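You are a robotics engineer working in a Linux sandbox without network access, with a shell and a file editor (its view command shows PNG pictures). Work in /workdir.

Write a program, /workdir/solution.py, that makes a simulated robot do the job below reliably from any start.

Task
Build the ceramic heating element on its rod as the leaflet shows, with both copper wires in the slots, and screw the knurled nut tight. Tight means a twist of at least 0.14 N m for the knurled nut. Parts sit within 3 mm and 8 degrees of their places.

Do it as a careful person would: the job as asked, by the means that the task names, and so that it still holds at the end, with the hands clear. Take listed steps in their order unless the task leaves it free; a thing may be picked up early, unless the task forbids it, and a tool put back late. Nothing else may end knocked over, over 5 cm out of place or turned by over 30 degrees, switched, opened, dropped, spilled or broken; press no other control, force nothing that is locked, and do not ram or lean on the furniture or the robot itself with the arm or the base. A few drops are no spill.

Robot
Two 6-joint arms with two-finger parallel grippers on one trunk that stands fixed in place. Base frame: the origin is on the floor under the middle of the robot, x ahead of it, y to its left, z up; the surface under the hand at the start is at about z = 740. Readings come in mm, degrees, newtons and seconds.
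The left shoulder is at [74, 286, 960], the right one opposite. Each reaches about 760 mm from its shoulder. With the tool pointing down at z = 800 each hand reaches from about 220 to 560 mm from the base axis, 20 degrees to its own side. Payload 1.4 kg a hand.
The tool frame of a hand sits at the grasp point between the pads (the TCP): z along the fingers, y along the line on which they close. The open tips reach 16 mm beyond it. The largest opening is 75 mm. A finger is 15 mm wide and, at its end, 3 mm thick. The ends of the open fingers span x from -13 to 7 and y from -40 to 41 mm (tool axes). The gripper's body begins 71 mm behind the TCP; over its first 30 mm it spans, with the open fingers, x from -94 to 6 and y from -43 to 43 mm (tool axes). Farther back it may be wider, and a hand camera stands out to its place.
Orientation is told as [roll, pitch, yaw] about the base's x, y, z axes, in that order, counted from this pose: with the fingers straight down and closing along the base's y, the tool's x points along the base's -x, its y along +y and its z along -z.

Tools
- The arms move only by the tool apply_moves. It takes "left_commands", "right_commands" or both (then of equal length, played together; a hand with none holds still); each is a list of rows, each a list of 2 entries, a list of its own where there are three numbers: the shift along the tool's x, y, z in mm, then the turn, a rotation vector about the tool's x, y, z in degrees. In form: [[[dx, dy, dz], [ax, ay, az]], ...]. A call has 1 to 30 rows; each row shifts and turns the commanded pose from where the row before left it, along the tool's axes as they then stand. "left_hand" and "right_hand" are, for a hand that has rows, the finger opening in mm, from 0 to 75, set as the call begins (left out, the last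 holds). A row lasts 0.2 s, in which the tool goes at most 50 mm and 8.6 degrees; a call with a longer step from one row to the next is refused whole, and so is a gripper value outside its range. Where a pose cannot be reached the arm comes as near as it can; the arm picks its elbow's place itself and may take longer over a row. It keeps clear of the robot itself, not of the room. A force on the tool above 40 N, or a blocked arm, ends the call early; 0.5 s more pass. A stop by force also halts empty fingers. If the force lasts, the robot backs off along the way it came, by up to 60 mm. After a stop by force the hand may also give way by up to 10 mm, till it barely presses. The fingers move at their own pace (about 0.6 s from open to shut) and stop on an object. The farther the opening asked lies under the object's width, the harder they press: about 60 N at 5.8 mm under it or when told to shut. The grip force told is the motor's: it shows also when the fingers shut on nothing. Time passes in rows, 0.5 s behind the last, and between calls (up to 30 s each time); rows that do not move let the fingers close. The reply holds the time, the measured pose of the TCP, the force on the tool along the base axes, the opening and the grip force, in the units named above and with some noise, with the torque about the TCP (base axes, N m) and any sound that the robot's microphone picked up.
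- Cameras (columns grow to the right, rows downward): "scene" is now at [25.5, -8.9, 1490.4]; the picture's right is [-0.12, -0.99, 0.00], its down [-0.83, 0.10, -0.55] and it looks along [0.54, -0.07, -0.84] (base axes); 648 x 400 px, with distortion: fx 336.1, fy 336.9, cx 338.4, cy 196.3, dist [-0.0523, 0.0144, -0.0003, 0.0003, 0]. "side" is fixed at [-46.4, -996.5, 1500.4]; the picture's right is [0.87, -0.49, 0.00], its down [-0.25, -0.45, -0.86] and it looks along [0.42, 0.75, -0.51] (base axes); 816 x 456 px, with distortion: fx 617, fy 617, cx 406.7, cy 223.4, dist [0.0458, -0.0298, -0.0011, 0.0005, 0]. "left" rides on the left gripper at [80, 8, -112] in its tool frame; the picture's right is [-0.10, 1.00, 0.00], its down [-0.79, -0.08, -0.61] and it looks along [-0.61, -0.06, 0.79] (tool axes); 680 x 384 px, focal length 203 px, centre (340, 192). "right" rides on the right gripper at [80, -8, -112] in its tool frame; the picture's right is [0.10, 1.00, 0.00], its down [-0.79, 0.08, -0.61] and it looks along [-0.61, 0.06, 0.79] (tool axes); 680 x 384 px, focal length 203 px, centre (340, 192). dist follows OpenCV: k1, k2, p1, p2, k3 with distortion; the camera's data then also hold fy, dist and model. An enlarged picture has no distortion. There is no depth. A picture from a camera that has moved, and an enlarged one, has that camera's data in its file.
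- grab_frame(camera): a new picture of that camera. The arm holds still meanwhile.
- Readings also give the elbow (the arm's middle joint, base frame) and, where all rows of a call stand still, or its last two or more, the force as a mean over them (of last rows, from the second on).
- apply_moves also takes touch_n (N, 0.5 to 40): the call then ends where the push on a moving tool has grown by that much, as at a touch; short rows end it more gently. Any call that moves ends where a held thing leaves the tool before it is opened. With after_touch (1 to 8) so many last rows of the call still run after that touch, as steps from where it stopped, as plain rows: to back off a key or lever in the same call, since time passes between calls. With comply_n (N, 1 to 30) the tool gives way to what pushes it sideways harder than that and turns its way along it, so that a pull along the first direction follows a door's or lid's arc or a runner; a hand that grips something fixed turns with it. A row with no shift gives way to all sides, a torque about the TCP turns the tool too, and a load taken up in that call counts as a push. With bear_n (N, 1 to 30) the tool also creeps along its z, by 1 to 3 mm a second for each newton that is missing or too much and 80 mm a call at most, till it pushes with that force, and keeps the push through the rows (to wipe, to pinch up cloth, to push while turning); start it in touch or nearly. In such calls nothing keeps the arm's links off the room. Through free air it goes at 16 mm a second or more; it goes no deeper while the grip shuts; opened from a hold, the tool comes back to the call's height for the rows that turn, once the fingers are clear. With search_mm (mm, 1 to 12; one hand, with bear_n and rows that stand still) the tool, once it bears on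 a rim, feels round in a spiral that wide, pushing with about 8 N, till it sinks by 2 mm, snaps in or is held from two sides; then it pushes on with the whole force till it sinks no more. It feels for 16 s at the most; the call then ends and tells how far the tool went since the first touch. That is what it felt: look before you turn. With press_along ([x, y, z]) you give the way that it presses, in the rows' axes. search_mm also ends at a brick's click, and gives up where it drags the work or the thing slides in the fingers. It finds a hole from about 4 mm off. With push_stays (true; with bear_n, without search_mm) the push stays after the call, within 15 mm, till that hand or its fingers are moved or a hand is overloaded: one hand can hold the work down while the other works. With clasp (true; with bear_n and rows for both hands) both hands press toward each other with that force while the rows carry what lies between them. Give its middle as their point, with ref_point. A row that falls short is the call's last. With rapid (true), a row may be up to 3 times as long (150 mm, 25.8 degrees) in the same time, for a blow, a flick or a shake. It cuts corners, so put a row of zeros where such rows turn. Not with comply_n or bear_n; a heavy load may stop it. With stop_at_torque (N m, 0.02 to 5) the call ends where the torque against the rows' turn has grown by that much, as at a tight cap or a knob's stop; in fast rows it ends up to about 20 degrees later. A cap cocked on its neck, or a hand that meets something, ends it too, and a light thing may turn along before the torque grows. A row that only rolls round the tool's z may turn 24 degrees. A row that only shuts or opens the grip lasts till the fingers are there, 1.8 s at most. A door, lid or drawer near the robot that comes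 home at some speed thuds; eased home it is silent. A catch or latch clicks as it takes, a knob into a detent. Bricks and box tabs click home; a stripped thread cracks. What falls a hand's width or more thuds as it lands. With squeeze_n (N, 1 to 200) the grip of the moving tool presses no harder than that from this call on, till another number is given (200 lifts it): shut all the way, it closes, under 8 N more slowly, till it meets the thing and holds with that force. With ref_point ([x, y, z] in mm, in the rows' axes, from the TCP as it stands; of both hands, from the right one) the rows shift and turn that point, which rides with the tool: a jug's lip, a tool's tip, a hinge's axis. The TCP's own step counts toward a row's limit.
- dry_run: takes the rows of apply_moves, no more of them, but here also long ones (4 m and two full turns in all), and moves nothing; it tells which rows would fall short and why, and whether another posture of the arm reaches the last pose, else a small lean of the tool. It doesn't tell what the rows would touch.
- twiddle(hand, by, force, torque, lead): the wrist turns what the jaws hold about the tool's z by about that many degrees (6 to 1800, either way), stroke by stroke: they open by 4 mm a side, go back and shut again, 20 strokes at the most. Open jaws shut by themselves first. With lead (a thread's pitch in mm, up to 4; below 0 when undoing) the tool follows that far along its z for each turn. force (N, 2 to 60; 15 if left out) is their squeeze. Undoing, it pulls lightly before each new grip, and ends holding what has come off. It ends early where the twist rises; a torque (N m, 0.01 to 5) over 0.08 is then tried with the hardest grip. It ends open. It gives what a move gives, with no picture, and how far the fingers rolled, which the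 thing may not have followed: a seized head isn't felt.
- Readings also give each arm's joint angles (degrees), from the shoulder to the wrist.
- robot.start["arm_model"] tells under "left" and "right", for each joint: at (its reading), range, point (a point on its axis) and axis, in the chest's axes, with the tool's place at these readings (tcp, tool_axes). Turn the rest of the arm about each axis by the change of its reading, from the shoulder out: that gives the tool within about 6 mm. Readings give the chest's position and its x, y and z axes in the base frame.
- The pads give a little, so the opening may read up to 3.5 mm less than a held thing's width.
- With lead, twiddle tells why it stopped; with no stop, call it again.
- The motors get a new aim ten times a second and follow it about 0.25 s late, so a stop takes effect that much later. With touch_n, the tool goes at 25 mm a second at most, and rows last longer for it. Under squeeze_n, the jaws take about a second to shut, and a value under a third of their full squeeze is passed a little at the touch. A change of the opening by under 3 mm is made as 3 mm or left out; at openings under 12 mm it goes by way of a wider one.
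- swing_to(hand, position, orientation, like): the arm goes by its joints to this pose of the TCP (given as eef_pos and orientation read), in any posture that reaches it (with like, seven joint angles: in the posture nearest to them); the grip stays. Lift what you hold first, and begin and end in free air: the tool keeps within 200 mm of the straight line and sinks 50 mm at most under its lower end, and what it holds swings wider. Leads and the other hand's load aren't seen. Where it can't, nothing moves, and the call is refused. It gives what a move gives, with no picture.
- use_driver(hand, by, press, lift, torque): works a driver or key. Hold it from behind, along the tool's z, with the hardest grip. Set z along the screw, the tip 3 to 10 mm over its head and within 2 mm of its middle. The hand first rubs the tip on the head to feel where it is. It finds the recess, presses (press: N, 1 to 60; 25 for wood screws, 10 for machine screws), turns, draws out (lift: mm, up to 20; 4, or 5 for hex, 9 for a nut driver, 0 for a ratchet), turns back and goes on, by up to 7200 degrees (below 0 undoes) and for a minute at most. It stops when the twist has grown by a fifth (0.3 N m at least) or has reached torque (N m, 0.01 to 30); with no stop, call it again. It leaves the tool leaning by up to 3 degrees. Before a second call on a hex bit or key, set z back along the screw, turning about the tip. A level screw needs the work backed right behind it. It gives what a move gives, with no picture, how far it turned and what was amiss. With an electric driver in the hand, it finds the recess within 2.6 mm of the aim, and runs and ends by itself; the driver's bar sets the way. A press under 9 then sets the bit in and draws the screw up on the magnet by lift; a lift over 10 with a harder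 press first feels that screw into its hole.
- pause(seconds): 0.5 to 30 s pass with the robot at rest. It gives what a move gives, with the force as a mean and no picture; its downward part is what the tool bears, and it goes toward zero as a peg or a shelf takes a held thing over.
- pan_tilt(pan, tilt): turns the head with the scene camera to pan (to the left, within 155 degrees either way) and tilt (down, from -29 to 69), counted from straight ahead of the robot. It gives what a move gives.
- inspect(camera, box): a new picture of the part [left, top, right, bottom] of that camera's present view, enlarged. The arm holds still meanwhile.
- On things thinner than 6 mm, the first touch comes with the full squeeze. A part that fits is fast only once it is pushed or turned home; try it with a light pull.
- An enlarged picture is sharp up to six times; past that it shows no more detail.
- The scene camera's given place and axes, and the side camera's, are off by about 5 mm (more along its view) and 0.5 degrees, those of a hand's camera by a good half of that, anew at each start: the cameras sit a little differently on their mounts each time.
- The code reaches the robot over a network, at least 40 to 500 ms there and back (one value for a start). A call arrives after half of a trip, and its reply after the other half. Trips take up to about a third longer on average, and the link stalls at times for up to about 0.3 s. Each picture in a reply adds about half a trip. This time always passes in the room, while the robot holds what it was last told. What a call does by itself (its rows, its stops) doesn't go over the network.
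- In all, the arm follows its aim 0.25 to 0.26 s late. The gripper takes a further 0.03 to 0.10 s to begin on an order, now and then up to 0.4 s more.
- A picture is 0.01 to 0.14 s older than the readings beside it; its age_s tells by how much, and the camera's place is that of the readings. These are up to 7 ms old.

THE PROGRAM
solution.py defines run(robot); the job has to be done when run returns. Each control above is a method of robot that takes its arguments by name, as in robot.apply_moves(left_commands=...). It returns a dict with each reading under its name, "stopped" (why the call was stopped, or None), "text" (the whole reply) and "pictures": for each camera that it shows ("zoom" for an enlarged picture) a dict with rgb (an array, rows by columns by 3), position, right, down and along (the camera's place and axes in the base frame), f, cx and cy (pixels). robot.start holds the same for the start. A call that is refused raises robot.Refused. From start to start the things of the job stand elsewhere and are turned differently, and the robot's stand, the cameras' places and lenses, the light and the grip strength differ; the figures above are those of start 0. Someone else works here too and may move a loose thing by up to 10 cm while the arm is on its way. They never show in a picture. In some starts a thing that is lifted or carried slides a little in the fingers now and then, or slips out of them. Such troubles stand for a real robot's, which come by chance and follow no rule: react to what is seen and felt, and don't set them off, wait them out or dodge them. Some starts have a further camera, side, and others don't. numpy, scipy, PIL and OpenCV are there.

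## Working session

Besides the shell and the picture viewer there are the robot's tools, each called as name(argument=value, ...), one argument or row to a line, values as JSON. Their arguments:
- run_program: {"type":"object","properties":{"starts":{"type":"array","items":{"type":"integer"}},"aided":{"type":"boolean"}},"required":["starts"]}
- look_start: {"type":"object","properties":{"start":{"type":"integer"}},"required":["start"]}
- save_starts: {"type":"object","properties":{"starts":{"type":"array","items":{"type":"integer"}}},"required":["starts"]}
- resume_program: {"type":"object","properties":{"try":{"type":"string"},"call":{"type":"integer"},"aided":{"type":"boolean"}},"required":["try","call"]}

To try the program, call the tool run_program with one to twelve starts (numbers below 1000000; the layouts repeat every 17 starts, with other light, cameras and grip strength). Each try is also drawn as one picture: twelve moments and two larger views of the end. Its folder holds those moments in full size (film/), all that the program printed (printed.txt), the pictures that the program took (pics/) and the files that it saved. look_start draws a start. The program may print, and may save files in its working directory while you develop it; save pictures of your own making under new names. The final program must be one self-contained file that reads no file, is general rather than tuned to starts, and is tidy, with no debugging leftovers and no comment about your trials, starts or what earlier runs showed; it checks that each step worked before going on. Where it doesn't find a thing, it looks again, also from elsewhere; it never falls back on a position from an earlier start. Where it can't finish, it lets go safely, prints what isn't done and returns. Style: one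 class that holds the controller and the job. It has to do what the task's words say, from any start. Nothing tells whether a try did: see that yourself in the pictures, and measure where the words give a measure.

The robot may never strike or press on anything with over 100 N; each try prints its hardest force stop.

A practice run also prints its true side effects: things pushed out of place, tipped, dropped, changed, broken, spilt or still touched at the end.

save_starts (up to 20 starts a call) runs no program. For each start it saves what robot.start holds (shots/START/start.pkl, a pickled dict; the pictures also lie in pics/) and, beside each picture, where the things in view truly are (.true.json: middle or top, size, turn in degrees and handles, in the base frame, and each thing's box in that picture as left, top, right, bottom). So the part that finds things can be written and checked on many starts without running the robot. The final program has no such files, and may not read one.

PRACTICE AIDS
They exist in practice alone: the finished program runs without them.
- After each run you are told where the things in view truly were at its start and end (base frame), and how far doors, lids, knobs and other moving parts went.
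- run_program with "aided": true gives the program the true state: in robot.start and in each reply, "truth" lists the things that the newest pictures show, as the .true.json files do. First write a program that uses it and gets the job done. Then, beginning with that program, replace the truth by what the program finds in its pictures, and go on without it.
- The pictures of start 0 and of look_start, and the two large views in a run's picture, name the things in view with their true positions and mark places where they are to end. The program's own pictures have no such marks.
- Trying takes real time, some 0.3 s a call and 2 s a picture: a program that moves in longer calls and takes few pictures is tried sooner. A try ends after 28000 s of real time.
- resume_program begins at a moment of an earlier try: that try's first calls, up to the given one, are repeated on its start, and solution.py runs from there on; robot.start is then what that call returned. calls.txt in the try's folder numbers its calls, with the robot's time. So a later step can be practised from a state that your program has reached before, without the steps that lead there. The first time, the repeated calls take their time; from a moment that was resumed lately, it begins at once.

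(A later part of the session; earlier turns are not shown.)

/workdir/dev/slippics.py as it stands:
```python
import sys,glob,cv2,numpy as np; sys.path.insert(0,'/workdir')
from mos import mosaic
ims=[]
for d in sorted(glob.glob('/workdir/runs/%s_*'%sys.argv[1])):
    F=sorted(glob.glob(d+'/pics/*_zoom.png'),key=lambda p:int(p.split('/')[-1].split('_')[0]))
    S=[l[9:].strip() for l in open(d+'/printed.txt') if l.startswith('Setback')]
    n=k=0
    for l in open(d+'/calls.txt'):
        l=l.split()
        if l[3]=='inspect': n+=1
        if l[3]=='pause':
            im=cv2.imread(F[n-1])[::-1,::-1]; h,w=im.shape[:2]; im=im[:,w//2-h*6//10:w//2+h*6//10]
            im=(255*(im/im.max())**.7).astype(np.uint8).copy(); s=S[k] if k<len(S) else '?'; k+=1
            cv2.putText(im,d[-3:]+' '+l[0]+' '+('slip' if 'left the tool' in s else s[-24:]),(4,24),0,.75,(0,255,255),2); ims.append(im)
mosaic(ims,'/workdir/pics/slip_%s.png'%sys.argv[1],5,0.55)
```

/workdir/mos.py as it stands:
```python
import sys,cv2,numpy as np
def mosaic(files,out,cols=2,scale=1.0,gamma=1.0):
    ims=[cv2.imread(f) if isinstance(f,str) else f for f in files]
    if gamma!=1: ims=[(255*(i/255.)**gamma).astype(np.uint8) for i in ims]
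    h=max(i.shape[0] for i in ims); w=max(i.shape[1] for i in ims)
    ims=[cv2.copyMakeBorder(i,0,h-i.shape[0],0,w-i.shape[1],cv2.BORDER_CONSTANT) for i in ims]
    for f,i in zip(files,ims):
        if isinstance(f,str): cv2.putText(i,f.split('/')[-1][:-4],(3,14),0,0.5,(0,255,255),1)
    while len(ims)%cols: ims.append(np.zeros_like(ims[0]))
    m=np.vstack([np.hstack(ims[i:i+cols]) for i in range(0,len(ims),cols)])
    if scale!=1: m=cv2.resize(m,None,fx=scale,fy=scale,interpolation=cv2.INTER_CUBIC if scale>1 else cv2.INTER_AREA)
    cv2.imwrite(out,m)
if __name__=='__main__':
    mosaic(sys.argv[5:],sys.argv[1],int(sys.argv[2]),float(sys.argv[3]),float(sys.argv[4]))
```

View /workdir/pics/end_049.png

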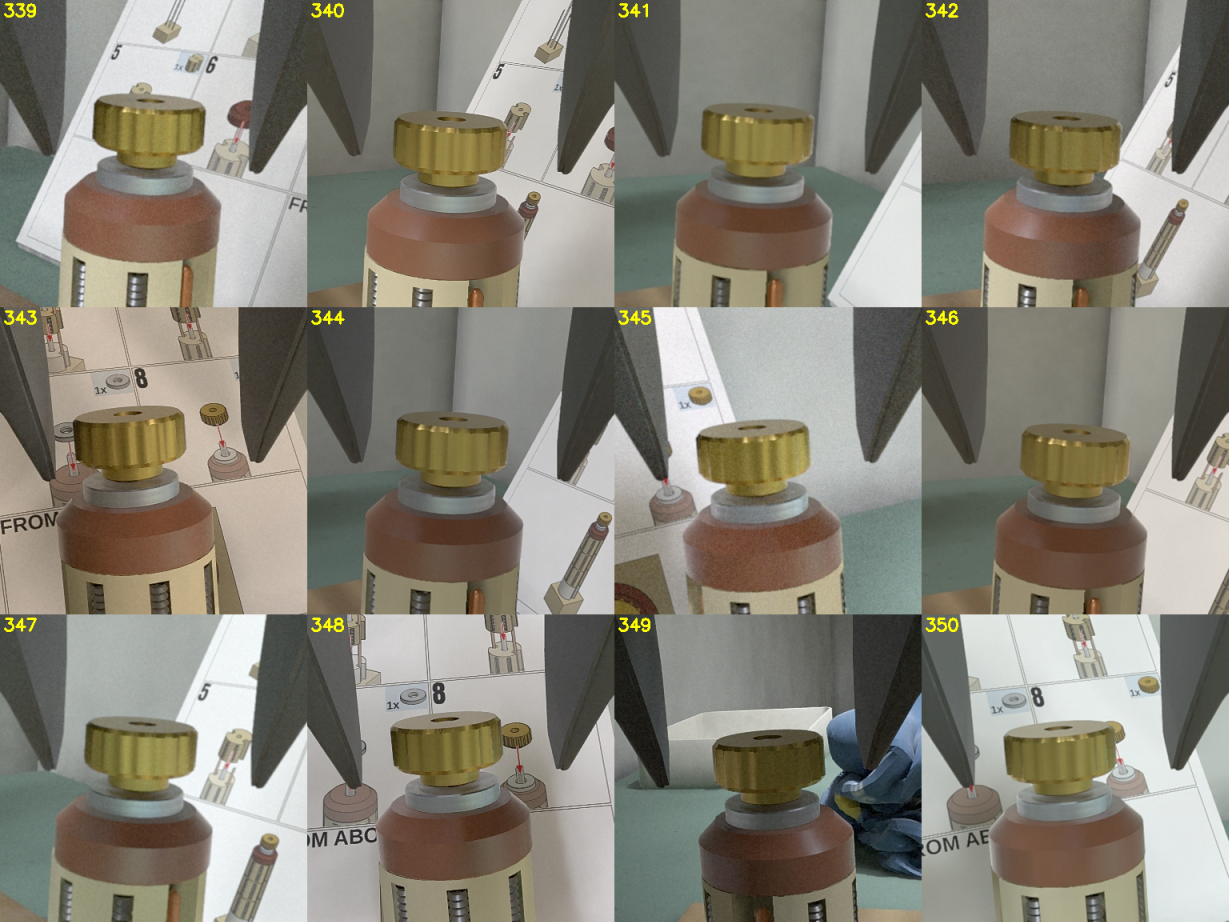

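View /workdir/pics/slip_049.png

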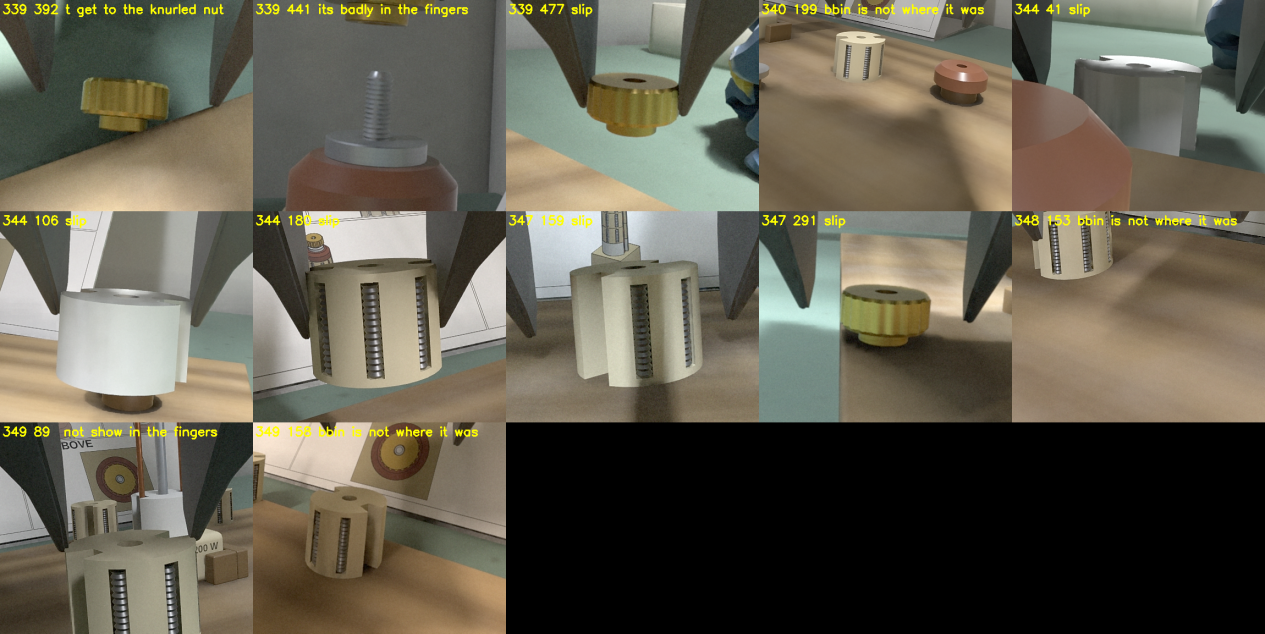

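run_program(
  starts=[351,352,353,354,355,356,357,361,366,367,370,373],
)

```text
start 351: the program ran to its end; ended at 932 s after 461 calls; force stops 0; side effects: none; picture: runs/050_start351/film.png
truly, at the start (base frame, mm): cold spacer middle [567.0, -207.0, 763.0], turned -16.0 degrees; wound bobbin middle [453.0, 157.0, 766.0], turned 130.0 degrees; wound bobbin middle [376.0, 120.0, 761.0], turned -122.0 degrees; wound bobbin middle [634.0, 117.0, 766.0], turned 152.0 degrees; end disc middle [550.0, -260.0, 767.0], turned -90.0 degrees; thick washer middle [460.0, -160.0, 763.0], turned -90.0 degrees; knurled nut middle [391.0, -80.0, 759.0], turned -35.0 degrees; blue t-shirt middle [472.0, -498.0, 784.0], its own corners (two of the hem, then the upper outer ends) [[378.0, -506.0, 743.0], [482.0, -479.0, 742.0], [391.0, -626.0, 752.0], [403.0, -438.0, 741.0]], the middle of its top edge [582.0, -529.0, 744.0], 12% lying open
truly, at the end (base frame, mm): cold spacer middle [520.0, -51.0, 789.0], turned -93.0 degrees; wound bobbin middle [520.0, -50.0, 814.0], turned 87.0 degrees; wound bobbin middle [519.0, -51.0, 842.0], turned 87.0 degrees; wound bobbin middle [519.0, -51.0, 870.0], turned 88.0 degrees; end disc middle [519.0, -50.0, 890.0], turned 0.0 degrees; thick washer middle [519.0, -50.0, 898.0], turned -111.0 degrees; knurled nut middle [520.0, -50.0, 908.0], turned -67.0 degrees; blue t-shirt middle [472.0, -498.0, 784.0], its own corners (two of the hem, then the upper outer ends) [[378.0, -506.0, 743.0], [482.0, -479.0, 742.0], [391.0, -626.0, 752.0], [403.0, -438.0, 741.0]], the middle of its top edge [582.0, -529.0, 744.0], 12% lying open
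The nut is seated and withstands a twist of 0.32 N m.
The element is built and its nut is tight.

start 352: the program ran to its end; ended at 996 s after 581 calls; force stops 0; side effects: none; picture: runs/050_start352/film.png
truly, at the start (base frame, mm): cold spacer middle [612.0, -145.0, 763.0], turned -179.0 degrees; wound bobbin middle [523.0, 342.0, 766.0], turned -173.0 degrees; wound bobbin middle [414.0, 196.0, 766.0], turned 95.0 degrees; wound bobbin middle [510.0, 410.0, 754.0], turned 21.0 degrees; end disc middle [550.0, -110.0, 767.0], turned -90.0 degrees; thick washer middle [460.0, -10.0, 763.0], turned -90.0 degrees; knurled nut middle [445.0, -136.0, 759.0], turned -7.0 degrees; blue t-shirt middle [472.0, -348.0, 784.0], its own corners (two of the hem, then the upper outer ends) [[378.0, -356.0, 743.0], [482.0, -329.0, 742.0], [391.0, -476.0, 752.0], [403.0, -288.0, 741.0]], the middle of its top edge [582.0, -379.0, 744.0], 12% lying open; folded blue t-shirt middle [381.0, -702.0, 769.0], turned -89.0 degrees; folded blue t-shirt middle [387.0, -698.0, 749.0], turned -91.0 degrees
truly, at the end (base frame, mm): cold spacer middle [521.0, 99.0, 789.0], turned -96.0 degrees; wound bobbin middle [521.0, 100.0, 814.0], turned 92.0 degrees; wound bobbin middle [521.0, 99.0, 870.0], turned 89.0 degrees; wound bobbin middle [521.0, 100.0, 842.0], turned -91.0 degrees; end disc middle [521.0, 99.0, 890.0], turned -89.0 degrees; thick washer middle [521.0, 99.0, 898.0], turned -130.0 degrees; knurled nut middle [521.0, 100.0, 908.0], turned 10.0 degrees; blue t-shirt middle [472.0, -348.0, 784.0], its own corners (two of the hem, then the upper outer ends) [[378.0, -356.0, 743.0], [482.0, -329.0, 742.0], [391.0, -476.0, 752.0], [403.0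, -288.0, 741.0]], the middle of its top edge [582.0, -379.0, 744.0], 12% lying open; folded blue t-shirt middle [381.0, -702.0, 769.0], turned -89.0 degrees; folded blue t-shirt middle [387.0, -698.0, 749.0], turned -91.0 degrees
Setback: stopped in row 6 (left hand): the held thing left the tool; the commanded pose is now the measured one
The nut is seated and withstands a twist of 0.30 N m.
The element is built and its nut is tight.

start 353: the program ran to its end; ended at 1029 s after 579 calls; force stops 0; side effects: none; picture: runs/050_start353/film.png
truly, at the start (base frame, mm): cold spacer middle [539.0, 53.0, 763.0], turned 151.0 degrees; wound bobbin middle [508.0, 248.0, 754.0], turned -55.0 degrees; wound bobbin middle [415.0, 189.0, 766.0], turned -143.0 degrees; wound bobbin middle [639.0, -60.0, 766.0], turned 45.0 degrees; end disc middle [550.0, -260.0, 767.0], turned -90.0 degrees; thick washer middle [460.0, -160.0, 763.0], turned -90.0 degrees; knurled nut middle [505.0, -177.0, 759.0], turned 180.0 degrees; element head middle [520.0, -50.0, 833.0], turned -90.0 degrees; element kit board middle [520.0, -50.0, 754.0], turned -90.0 degrees; blue t-shirt middle [472.0, -498.0, 784.0], its own corners (two of the hem, then the upper outer ends) [[378.0, -506.0, 743.0], [482.0, -479.0, 742.0], [391.0, -626.0, 752.0], [403.0, -438.0, 741.0]], the middle of its top edge [582.0, -529.0, 744.0], 12% lying open
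truly, at the end (base frame, mm): cold spacer middle [520.0, -50.0, 789.0], turned 84.0 degrees; wound bobbin middle [520.0, -50.0, 842.0], turned -92.0 degrees; wound bobbin middle [520.0, -50.0, 814.0], turned 89.0 degrees; wound bobbin middle [520.0, -50.0, 870.0], turned -92.0 degrees; end disc middle [520.0, -51.0, 890.0], turned -84.0 degrees; thick washer middle [520.0, -51.0, 898.0], turned -32.0 degrees; knurled nut middle [520.0, -50.0, 908.0], turned 147.0 degrees; blue t-shirt middle [472.0, -498.0, 784.0], its own corners (two of the hem, then the upper outer ends) [[378.0, -506.0, 743.0], [482.0, -479.0, 742.0], [391.0, -626.0, 752.0], [403.0, -438.0, 741.0]], the middle of its top edge [582.0, -529.0, 744.0], 12% lying open
The nut is seated and withstands a twist of 0.48 N m.
The element is built and its nut is tight.

start 354: the program ran to its end; ended at 916 s after 552 calls; force stops 0; side effects: none; picture: runs/050_start354/film.png
truly, at the start (base frame, mm): cold spacer middle [582.0, 95.0, 763.0], turned 87.0 degrees; wound bobbin middle [632.0, 46.0, 766.0], turned 94.0 degrees; wound bobbin middle [465.0, 260.0, 766.0], turned -172.0 degrees; wound bobbin middle [560.0, 293.0, 754.0], turned 68.0 degrees; end disc middle [550.0, -210.0, 767.0], turned -90.0 degrees; thick washer middle [460.0, -110.0, 763.0], turned -90.0 degrees; knurled nut middle [361.0, -113.0, 747.0], turned -15.0 degrees; element head middle [520.0, 0.0, 833.0], turned -90.0 degrees; element kit board middle [520.0, 0.0, 754.0], turned -90.0 degrees; blue t-shirt middle [472.0, -448.0, 784.0], its own corners (two of the hem, then the upper outer ends) [[378.0, -456.0, 743.0], [482.0, -429.0, 742.0], [391.0, -576.0, 752.0], [403.0, -388.0,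 741.0]], the middle of its top edge [582.0, -479.0, 744.0], 12% lying open
truly, at the end (base frame, mm): cold spacer middle [520.0, -1.0, 789.0], turned 91.0 degrees; wound bobbin middle [521.0, -1.0, 814.0], turned 85.0 degrees; wound bobbin middle [521.0, 0.0, 842.0], turned 87.0 degrees; wound bobbin middle [520.0, 0.0, 870.0], turned 87.0 degrees; end disc middle [519.0, 0.0, 890.0], turned -99.0 degrees; thick washer middle [519.0, 0.0, 898.0], turned -172.0 degrees; knurled nut middle [520.0, 0.0, 908.0], turned 18.0 degrees; blue t-shirt middle [472.0, -448.0, 784.0], its own corners (two of the hem, then the upper outer ends) [[378.0, -456.0, 743.0], [482.0, -429.0, 742.0], [391.0, -576.0, 752.0], [403.0, -388.0, 741.0]], the middle of its top edge [582.0, -479.0, 744.0], 12% lying open
The nut is seated and withstands a twist of 0.29 N m.
The element is built and its nut is tight.

start 355: the program ran to its end; ended at 972 s after 502 calls; force stops 0; side effects: none; picture: runs/050_start355/film.png
truly, at the start (base frame, mm): cold spacer middle [635.0, 111.0, 763.0], turned 38.0 degrees; wound bobbin middle [627.0, -75.0, 766.0], turned 78.0 degrees; wound bobbin middle [474.0, 232.0, 766.0], turned -26.0 degrees; wound bobbin middle [477.0, 336.0, 760.0], turned -81.0 degrees; end disc middle [550.0, -160.0, 767.0], turned -90.0 degrees; thick washer middle [460.0, -60.0, 763.0], turned -90.0 degrees; knurled nut middle [425.0, -3.0, 759.0], turned -110.0 degrees; blue t-shirt middle [472.0, -398.0, 784.0], its own corners (two of the hem, then the upper outer ends) [[378.0, -406.0, 743.0], [482.0, -379.0, 742.0], [391.0, -526.0, 752.0], [403.0, -338.0, 741.0]], the middle of its top edge [582.0, -429.0, 744.0], 12% lying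 open; folded blue t-shirt middle [381.0, -752.0, 769.0], turned -89.0 degrees; folded blue t-shirt middle [387.0, -748.0, 749.0], turned -91.0 degrees
truly, at the end (base frame, mm): cold spacer middle [520.0, 50.0, 789.0], turned 92.0 degrees; wound bobbin middle [519.0, 49.0, 842.0], turned 89.0 degrees; wound bobbin middle [520.0, 50.0, 814.0], turned -91.0 degrees; wound bobbin middle [520.0, 50.0, 870.0], turned -91.0 degrees; end disc middle [520.0, 49.0, 890.0], turned -81.0 degrees; thick washer middle [520.0, 49.0, 898.0], turned -125.0 degrees; knurled nut middle [520.0, 49.0, 908.0], turned -151.0 degrees; blue t-shirt middle [472.0, -398.0, 784.0], its own corners (two of the hem, then the upper outer ends) [[378.0, -406.0, 743.0], [482.0, -379.0, 742.0], [391.0, -526.0, 752.0], [403.0, -338.0, 741.0]], the middle of its top edge [582.0, -429.0, 744.0], 12% lying open
The nut is seated and withstands a twist of 0.43 N m.
The element is built and its nut is tight.

start 356: the program ran to its end; ended at 1135 s after 613 calls; force stops 0; side effects: none; picture: runs/050_start356/film.png
truly, at the start (base frame, mm): cold spacer middle [659.0, 27.0, 759.0], turned -62.0 degrees; wound bobbin middle [554.0, 206.0, 766.0], turned -111.0 degrees; wound bobbin middle [399.0, 154.0, 766.0], turned 72.0 degrees; wound bobbin middle [468.0, 249.0, 754.0], turned -129.0 degrees; end disc middle [550.0, -260.0, 767.0], turned -90.0 degrees; thick washer middle [460.0, -160.0, 763.0], turned -90.0 degrees; knurled nut middle [496.0, -330.0, 752.0], turned -4.0 degrees; blue t-shirt middle [472.0, -498.0, 784.0], its own corners (two of the hem, then the upper outer ends) [[378.0, -506.0, 743.0], [482.0, -479.0, 742.0], [391.0, -626.0, 752.0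], [403.0, -438.0, 741.0]], the middle of its top edge [582.0, -529.0, 744.0], 12% lying open; folded blue t-shirt middle [381.0, -852.0, 769.0], turned -89.0 degrees; folded blue t-shirt middle [387.0, -848.0, 749.0], turned -91.0 degrees
truly, at the end (base frame, mm): cold spacer middle [520.0, -51.0, 789.0], turned -86.0 degrees; wound bobbin middle [519.0, -50.0, 842.0], turned -90.0 degrees; wound bobbin middle [520.0, -50.0, 814.0], turned 89.0 degrees; wound bobbin middle [520.0, -51.0, 870.0], turned -87.0 degrees; end disc middle [520.0, -50.0, 890.0], turned 5.0 degrees; thick washer middle [519.0, -51.0, 898.0], turned -40.0 degrees; knurled nut middle [520.0, -50.0, 908.0], turned 87.0 degrees; blue t-shirt middle [472.0, -497.0, 782.0], its own corners (two of the hem, then the upper outer ends) [[378.0, -506.0, 743.0], [482.0, -479.0, 742.0], [392.0, -627.0, 752.0], [403.0, -438.0, 741.0]], the middle of its top edge [582.0, -529.0, 744.0], 12% lying open
Setback: the knurled nut sits badly in the fingers
The nut is seated and withstands a twist of 0.42 N m.
The element is built and its nut is tight.

start 357: the program ran to its end; ended at 991 s after 539 calls; force stops 0; side effects: none; picture: runs/050_start357/film.png
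truly, at the start (base frame, mm): cold spacer middle [382.0, 55.0, 760.0], turned 141.0 degrees; wound bobbin middle [493.0, 160.0, 766.0], turned -31.0 degrees; wound bobbin middle [571.0, -28.0, 766.0], turned 73.0 degrees; wound bobbin middle [686.0, -137.0, 757.0], turned -87.0 degrees; end disc middle [550.0, -310.0, 767.0], turned -90.0 degrees; thick washer middle [460.0, -210.0, 763.0], turned -90.0 degrees; knurled nut middle [396.0, -57.0, 759.0], turned -78.0 degrees; element head middle [520.0, -100.0, 833.0], turned -90.0 degrees; element kit board middle [520.0, -100.0, 754.0], turned -90.0 degrees; blue t-shirt middle [472.0, -548.0, 784.0], its own corners (two of the hem, then the upper outer ends) [[378.0, -556.0, 743.0], [482.0, -529.0, 742.0], [391.0, -676.0, 752.0], [403.0, -488.0, 741.0]], the middle of its top edge [582.0, -579.0, 744.0], 12% lying open
truly, at the end (base frame, mm): cold spacer middle [520.0, -101.0, 789.0], turned 90.0 degrees; wound bobbin middle [520.0, -101.0, 814.0], turned -86.0 degrees; wound bobbin middle [519.0, -100.0, 842.0], turned 89.0 degrees; wound bobbin middle [519.0, -100.0, 870.0], turned -91.0 degrees; end disc middle [519.0, -100.0, 890.0], turned -71.0 degrees; thick washer middle [519.0, -100.0, 898.0], turned -68.0 degrees; knurled nut middle [520.0, -100.0, 908.0], turned -27.0 degrees; blue t-shirt middle [472.0, -548.0, 784.0], its own corners (two of the hem, then the upper outer ends) [[378.0, -556.0, 743.0], [482.0, -529.0, 742.0], [391.0, -676.0, 752.0], [403.0, -488.0, 741.0]], the middle of its top edge [582.0, -579.0, 744.0], 12% lying open
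Setback: the knurled nut is not where it was
The nut is seated and withstands a twist of 0.32 N m.
The element is built and its nut is tight.

start 361: the program ran to its end; ended at 987 s after 549 calls; force stops 0; side effects: none; picture: runs/050_start361/film.png
truly, at the start (base frame, mm): cold spacer middle [569.0, -308.0, 751.0], turned -11.0 degrees; wound bobbin middle [573.0, -81.0, 766.0], turned 169.0 degrees; wound bobbin middle [461.0, 229.0, 766.0], turned -165.0 degrees; wound bobbin middle [584.0, 214.0, 766.0], turned 56.0 degrees; end disc middle [550.0, -210.0, 767.0], turned -90.0 degrees; thick washer middle [460.0, -110.0, 763.0], turned -90.0 degrees; knurled nut middle [370.0, -33.0, 747.0], turned 41.0 degrees; blue t-shirt middle [472.0, -448.0, 784.0], its own corners (two of the hem, then the upper outer ends) [[378.0, -456.0, 743.0], [482.0, -429.0, 742.0], [391.0, -576.0, 752.0], [403.0, -388.0, 741.0]], the middle of its top edge [582.0, -479.0, 744.0], 12% lying open; element head middle [520.0, 0.0, 833.0], turned -90.0 degrees; element kit board middle [520.0, 0.0, 754.0], turned -90.0 degrees
truly, at the end (base frame, mm): cold spacer middle [520.0, 0.0, 789.0], turned 88.0 degrees; wound bobbin middle [520.0, 0.0, 870.0], turned 88.0 degrees; wound bobbin middle [520.0, 0.0, 842.0], turned 89.0 degrees; wound bobbin middle [520.0, 0.0, 814.0], turned 89.0 degrees; end disc middle [520.0, 0.0, 890.0], turned 9.0 degrees; thick washer middle [519.0, 0.0, 898.0], turned -46.0 degrees; knurled nut middle [520.0, 0.0, 908.0], turned 104.0 degrees; blue t-shirt middle [472.0, -448.0, 784.0], its own corners (two of the hem, then the upper outer ends) [[378.0, -456.0, 743.0], [482.0, -429.0, 742.0], [391.0, -576.0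, 752.0], [403.0, -388.0, 741.0]], the middle of its top edge [582.0, -479.0, 744.0], 12% lying open
The nut is seated and withstands a twist of 0.38 N m.
The element is built and its nut is tight.

start 366: the program ran to its end; ended at 1170 s after 788 calls; force stops 0; side effects: none; picture: runs/050_start366/film.png
truly, at the start (base frame, mm): cold spacer middle [415.0, 204.0, 763.0], turned 168.0 degrees; wound bobbin middle [639.0, 39.0, 766.0], turned 137.0 degrees; wound bobbin middle [401.0, 139.0, 766.0], turned 95.0 degrees; wound bobbin middle [622.0, -62.0, 766.0], turned 75.0 degrees; end disc middle [550.0, -160.0, 767.0], turned -90.0 degrees; thick washer middle [460.0, -60.0, 763.0], turned -90.0 degrees; knurled nut middle [466.0, -231.0, 749.0], turned -84.0 degrees; element head middle [520.0, 50.0, 833.0], turned -90.0 degrees; blue t-shirt middle [472.0, -398.0, 784.0], its own corners (two of the hem, then the upper outer ends) [[378.0, -406.0, 743.0], [482.0, -379.0, 742.0], [391.0, -526.0, 752.0], [403.0, -338.0, 741.0]], the middle of its top edge [582.0, -429.0, 744.0], 12% lying open; element kit board middle [520.0, 50.0, 754.0], turned -90.0 degrees; folded blue t-shirt middle [381.0, -752.0, 769.0], turned -89.0 degrees; folded blue t-shirt middle [387.0, -748.0, 749.0], turned -91.0 degrees
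truly, at the end (base frame, mm): cold spacer middle [519.0, 50.0, 789.0], turned -90.0 degrees; wound bobbin middle [519.0, 49.0, 870.0], turned 92.0 degrees; wound bobbin middle [519.0, 49.0, 814.0], turned 85.0 degrees; wound bobbin middle [519.0, 49.0, 842.0], turned 87.0 degrees; end disc middle [519.0, 49.0, 890.0], turned -48.0 degrees; thick washer middle [520.0, 50.0, 898.0], turned -74.0 degrees; knurled nut middle [453.0, -229.0, 751.0], turned -33.0 degrees; blue t-shirt middle [474.0, -397.0, 781.0], its own corners (two of the hem, then the upper outer ends) [[378.0, -405.0, 743.0], [482.0, -378.0, 742.0], [393.0, -528.0, 752.0], [403.0, -338.0, 741.0]], the middle of its top edge [582.0, -430.0, 744.0], 12% lying open
Setback: the knurled nut is not in the fingers
Setback: the knurled nut is not where it was
Setback: the knurled nut is not where it was
Setback: the knurled nut is not where it was
Setback: the knurled nut is not where it was
Setback: the right hand fell short
Setback: the knurled nut is not where it was
Setback: the right hand fell short
Setback: the right hand fell short
Not done: put on the knurled nut, tighten the nut.

start 367: the program ran to its end; ended at 954 s after 551 calls; force stops 0; side effects: none; picture: runs/050_start367/film.png
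truly, at the start (base frame, mm): cold spacer middle [493.0, 83.0, 763.0], turned -6.0 degrees; wound bobbin middle [515.0, 283.0, 761.0], turned 55.0 degrees; wound bobbin middle [485.0, 183.0, 766.0], turned 21.0 degrees; wound bobbin middle [619.0, 214.0, 766.0], turned -43.0 degrees; end disc middle [550.0, -210.0, 767.0], turned -90.0 degrees; thick washer middle [460.0, -110.0, 763.0], turned -90.0 degrees; knurled nut middle [436.0, 20.0, 759.0], turned 94.0 degrees; element head middle [520.0, 0.0, 833.0], turned -90.0 degrees; element kit board middle [520.0, 0.0, 754.0], turned -90.0 degrees
truly, at the end (base frame, mm): cold spacer middle [519.0, 0.0, 789.0], turned 89.0 degrees; wound bobbin middle [520.0, -1.0, 870.0], turned 88.0 degrees; wound bobbin middle [520.0, 0.0, 814.0], turned 88.0 degrees; wound bobbin middle [519.0, -1.0, 842.0], turned -91.0 degrees; end disc middle [520.0, 0.0, 890.0], turned -86.0 degrees; thick washer middle [520.0, -1.0, 898.0], turned -67.0 degrees; knurled nut middle [520.0, 0.0, 908.0], turned 93.0 degrees; blue t-shirt middle [472.0, -448.0, 784.0], its own corners (two of the hem, then the upper outer ends) [[378.0, -456.0, 743.0], [482.0, -429.0, 742.0], [391.0, -576.0, 752.0], [403.0, -388.0, 741.0]], the middle of its top edge [582.0, -479.0, 744.0], 12% lying open
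The nut is seated and withstands a twist of 0.37 N m.
The element is built and its nut is tight.

start 370: the program ran to its end; ended at 1132 s after 554 calls; force stops 0; side effects: none; picture: runs/050_start370/film.png
truly, at the start (base frame, mm): cold spacer middle [539.0, 53.0, 763.0], turned 151.0 degrees; wound bobbin middle [508.0, 248.0, 754.0], turned -55.0 degrees; wound bobbin middle [415.0, 189.0, 766.0], turned -143.0 degrees; wound bobbin middle [639.0, -60.0, 766.0], turned 45.0 degrees; end disc middle [550.0, -260.0, 767.0], turned -90.0 degrees; thick washer middle [460.0, -160.0, 763.0], turned -90.0 degrees; knurled nut middle [505.0, -177.0, 759.0], turned 180.0 degrees; blue t-shirt middle [472.0, -498.0, 784.0], its own corners (two of the hem, then the upper outer ends) [[378.0, -506.0, 743.0], [482.0, -479.0, 742.0], [391.0, -626.0, 752.0], [403.0, -438.0, 741.0]], the middle of its top edge [582.0, -529.0, 744.0], 12% lying open
truly, at the end (base frame, mm): cold spacer middle [519.0, -51.0, 789.0], turned 88.0 degrees; wound bobbin middle [519.0, -50.0, 870.0], turned 89.0 degrees; wound bobbin middle [520.0, -50.0, 814.0], turned 89.0 degrees; wound bobbin middle [519.0, -50.0, 842.0], turned 89.0 degrees; end disc middle [519.0, -50.0, 890.0], turned -32.0 degrees; thick washer middle [519.0, -51.0, 898.0], turned -29.0 degrees; knurled nut middle [520.0, -50.0, 908.0], turned 149.0 degrees; blue t-shirt middle [472.0, -498.0, 784.0], its own corners (two of the hem, then the upper outer ends) [[378.0, -506.0, 743.0], [482.0, -479.0, 742.0], [391.0, -626.0, 752.0], [403.0, -438.0, 741.0]], the middle of its top edge [582.0, -529.0, 744.0], 12% lying open
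Setback: the wound bobbin is not where it was
The nut is seated and withstands a twist of 0.43 N m.
The element is built and its nut is tight.

start 373: the program ran to its end; ended at 1252 s after 661 calls; force stops 0; side effects: none; picture: runs/050_start373/film.png
truly, at the start (base frame, mm): cold spacer middle [659.0, 27.0, 759.0], turned -62.0 degrees; wound bobbin middle [554.0, 206.0, 766.0], turned -111.0 degrees; wound bobbin middle [399.0, 154.0, 766.0], turned 72.0 degrees; wound bobbin middle [468.0, 249.0, 754.0], turned -129.0 degrees; end disc middle [550.0, -260.0, 767.0], turned -90.0 degrees; thick washer middle [460.0, -160.0, 763.0], turned -90.0 degrees; knurled nut middle [496.0, -330.0, 752.0], turned -4.0 degrees; blue t-shirt middle [472.0, -498.0, 784.0], its own corners (two of the hem, then the upper outer ends) [[378.0, -506.0, 743.0], [482.0, -479.0, 742.0], [391.0, -626.0, 752.0], [403.0, -438.0, 741.0]], the middle of its top edge [582.0, -529.0, 744.0], 12% lying open; folded blue t-shirt middle [381.0, -852.0, 769.0], turned -89.0 degrees; folded blue t-shirt middle [387.0, -848.0, 749.0], turned -91.0 degrees
truly, at the end (base frame, mm): cold spacer middle [521.0, -50.0, 789.0], turned -89.0 degrees; wound bobbin middle [520.0, -50.0, 842.0], turned -92.0 degrees; wound bobbin middle [520.0, -51.0, 814.0], turned 89.0 degrees; wound bobbin middle [520.0, -51.0, 870.0], turned -91.0 degrees; end disc middle [520.0, -50.0, 890.0], turned -101.0 degrees; thick washer middle [520.0, -50.0, 898.0], turned -113.0 degrees; knurled nut middle [520.0, -50.0, 908.0], turned -81.0 degrees; blue t-shirt middle [472.0, -496.0, 782.0], its own corners (two of the hem, then the upper outer ends) [[378.0, -506.0, 743.0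], [482.0, -479.0, 742.0], [392.0, -627.0, 752.0], [403.0, -438.0, 741.0]], the middle of its top edge [582.0, -529.0, 744.0], 12% lying open
Setback: stopped in row 5 (left hand): the held thing left the tool; the commanded pose is now the measured one
Setback: the knurled nut does not show in the fingers
Setback: the knurled nut is not where it was
Setback: stopped in row 10 (right hand): the held thing left the tool; the commanded pose is now the measured one
The nut is seated and withstands a twist of 0.34 N m.
The element is built and its nut is tight.
```

```bash
cd /workdir; cmp solution.py bak/final_c.py && echo same; grep -n pause runs/050_start366/calls.txt | tr '\n' ' '; echo; awk '$1>=290 && $1<=430 {printf "%s:%s ", $1,substr($4,1,3)} END{print ""}' runs/050_start366/calls.txt; python3 dev/slippics.py 050
```

```text
same
314:314 729.9 s pause 342:342 760.0 s pause 371:371 790.0 s pause 441:441 873.1 s pause 503:503 928.0 s pause 579:579 990.9 s pause 635:635 1042.4 s pause 711:711 1105.8 s pause 784:784 1164.6 s pause 
290:app 291:app 292:app 293:ins 294:app 295:app 296:ins 297:app 298:app 299:app 300:app 301:app 302:app 303:ins 304:app 305:app 306:app 307:app 308:app 309:app 310:app 311:ins 312:app 313:app 314:pau 315:app 316:app 317:app 318:app 319:ins 320:ins 321:ins 322:ins 323:ins 324:ins 325:ins 326:ins 327:ins 328:ins 329:ins 330:ins 331:ins 332:ins 333:ins 334:ins 335:ins 336:ins 337:ins 338:ins 339:dry 340:app 341:ins 342:pau 343:app 344:app 345:app 346:app 347:ins 348:ins 349:ins 350:ins 351:ins 352:ins 353:ins 354:ins 355:ins 356:ins 357:ins 358:ins 359:ins 360:ins 361:ins 362:ins 363:ins 364:ins 365:ins 366:ins 367:ins 368:dry 369:app 370:ins 371:pau 372:app 373:app 374:app 375:app 376:ins 377:ins 378:ins 379:ins 380:ins 381:ins 382:ins 383:ins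 384:ins 385:ins 386:ins 387:ins 388:ins 389:ins 390:ins 391:ins 392:ins 393:ins 394:ins 395:ins 396:ins 397:app 398:ins 399:ins 400:ins 401:ins 402:ins 403:ins 404:ins 405:ins 406:ins 407:ins 408:ins 409:ins 410:ins 411:ins 412:app 413:app 414:ins 415:ins 416:ins 417:ins 418:ins 419:ins 420:ins 421:ins 422:ins 423:ins 424:ins 425:ins 426:ins 427:ins 428:dry 429:app 430:ins 
```

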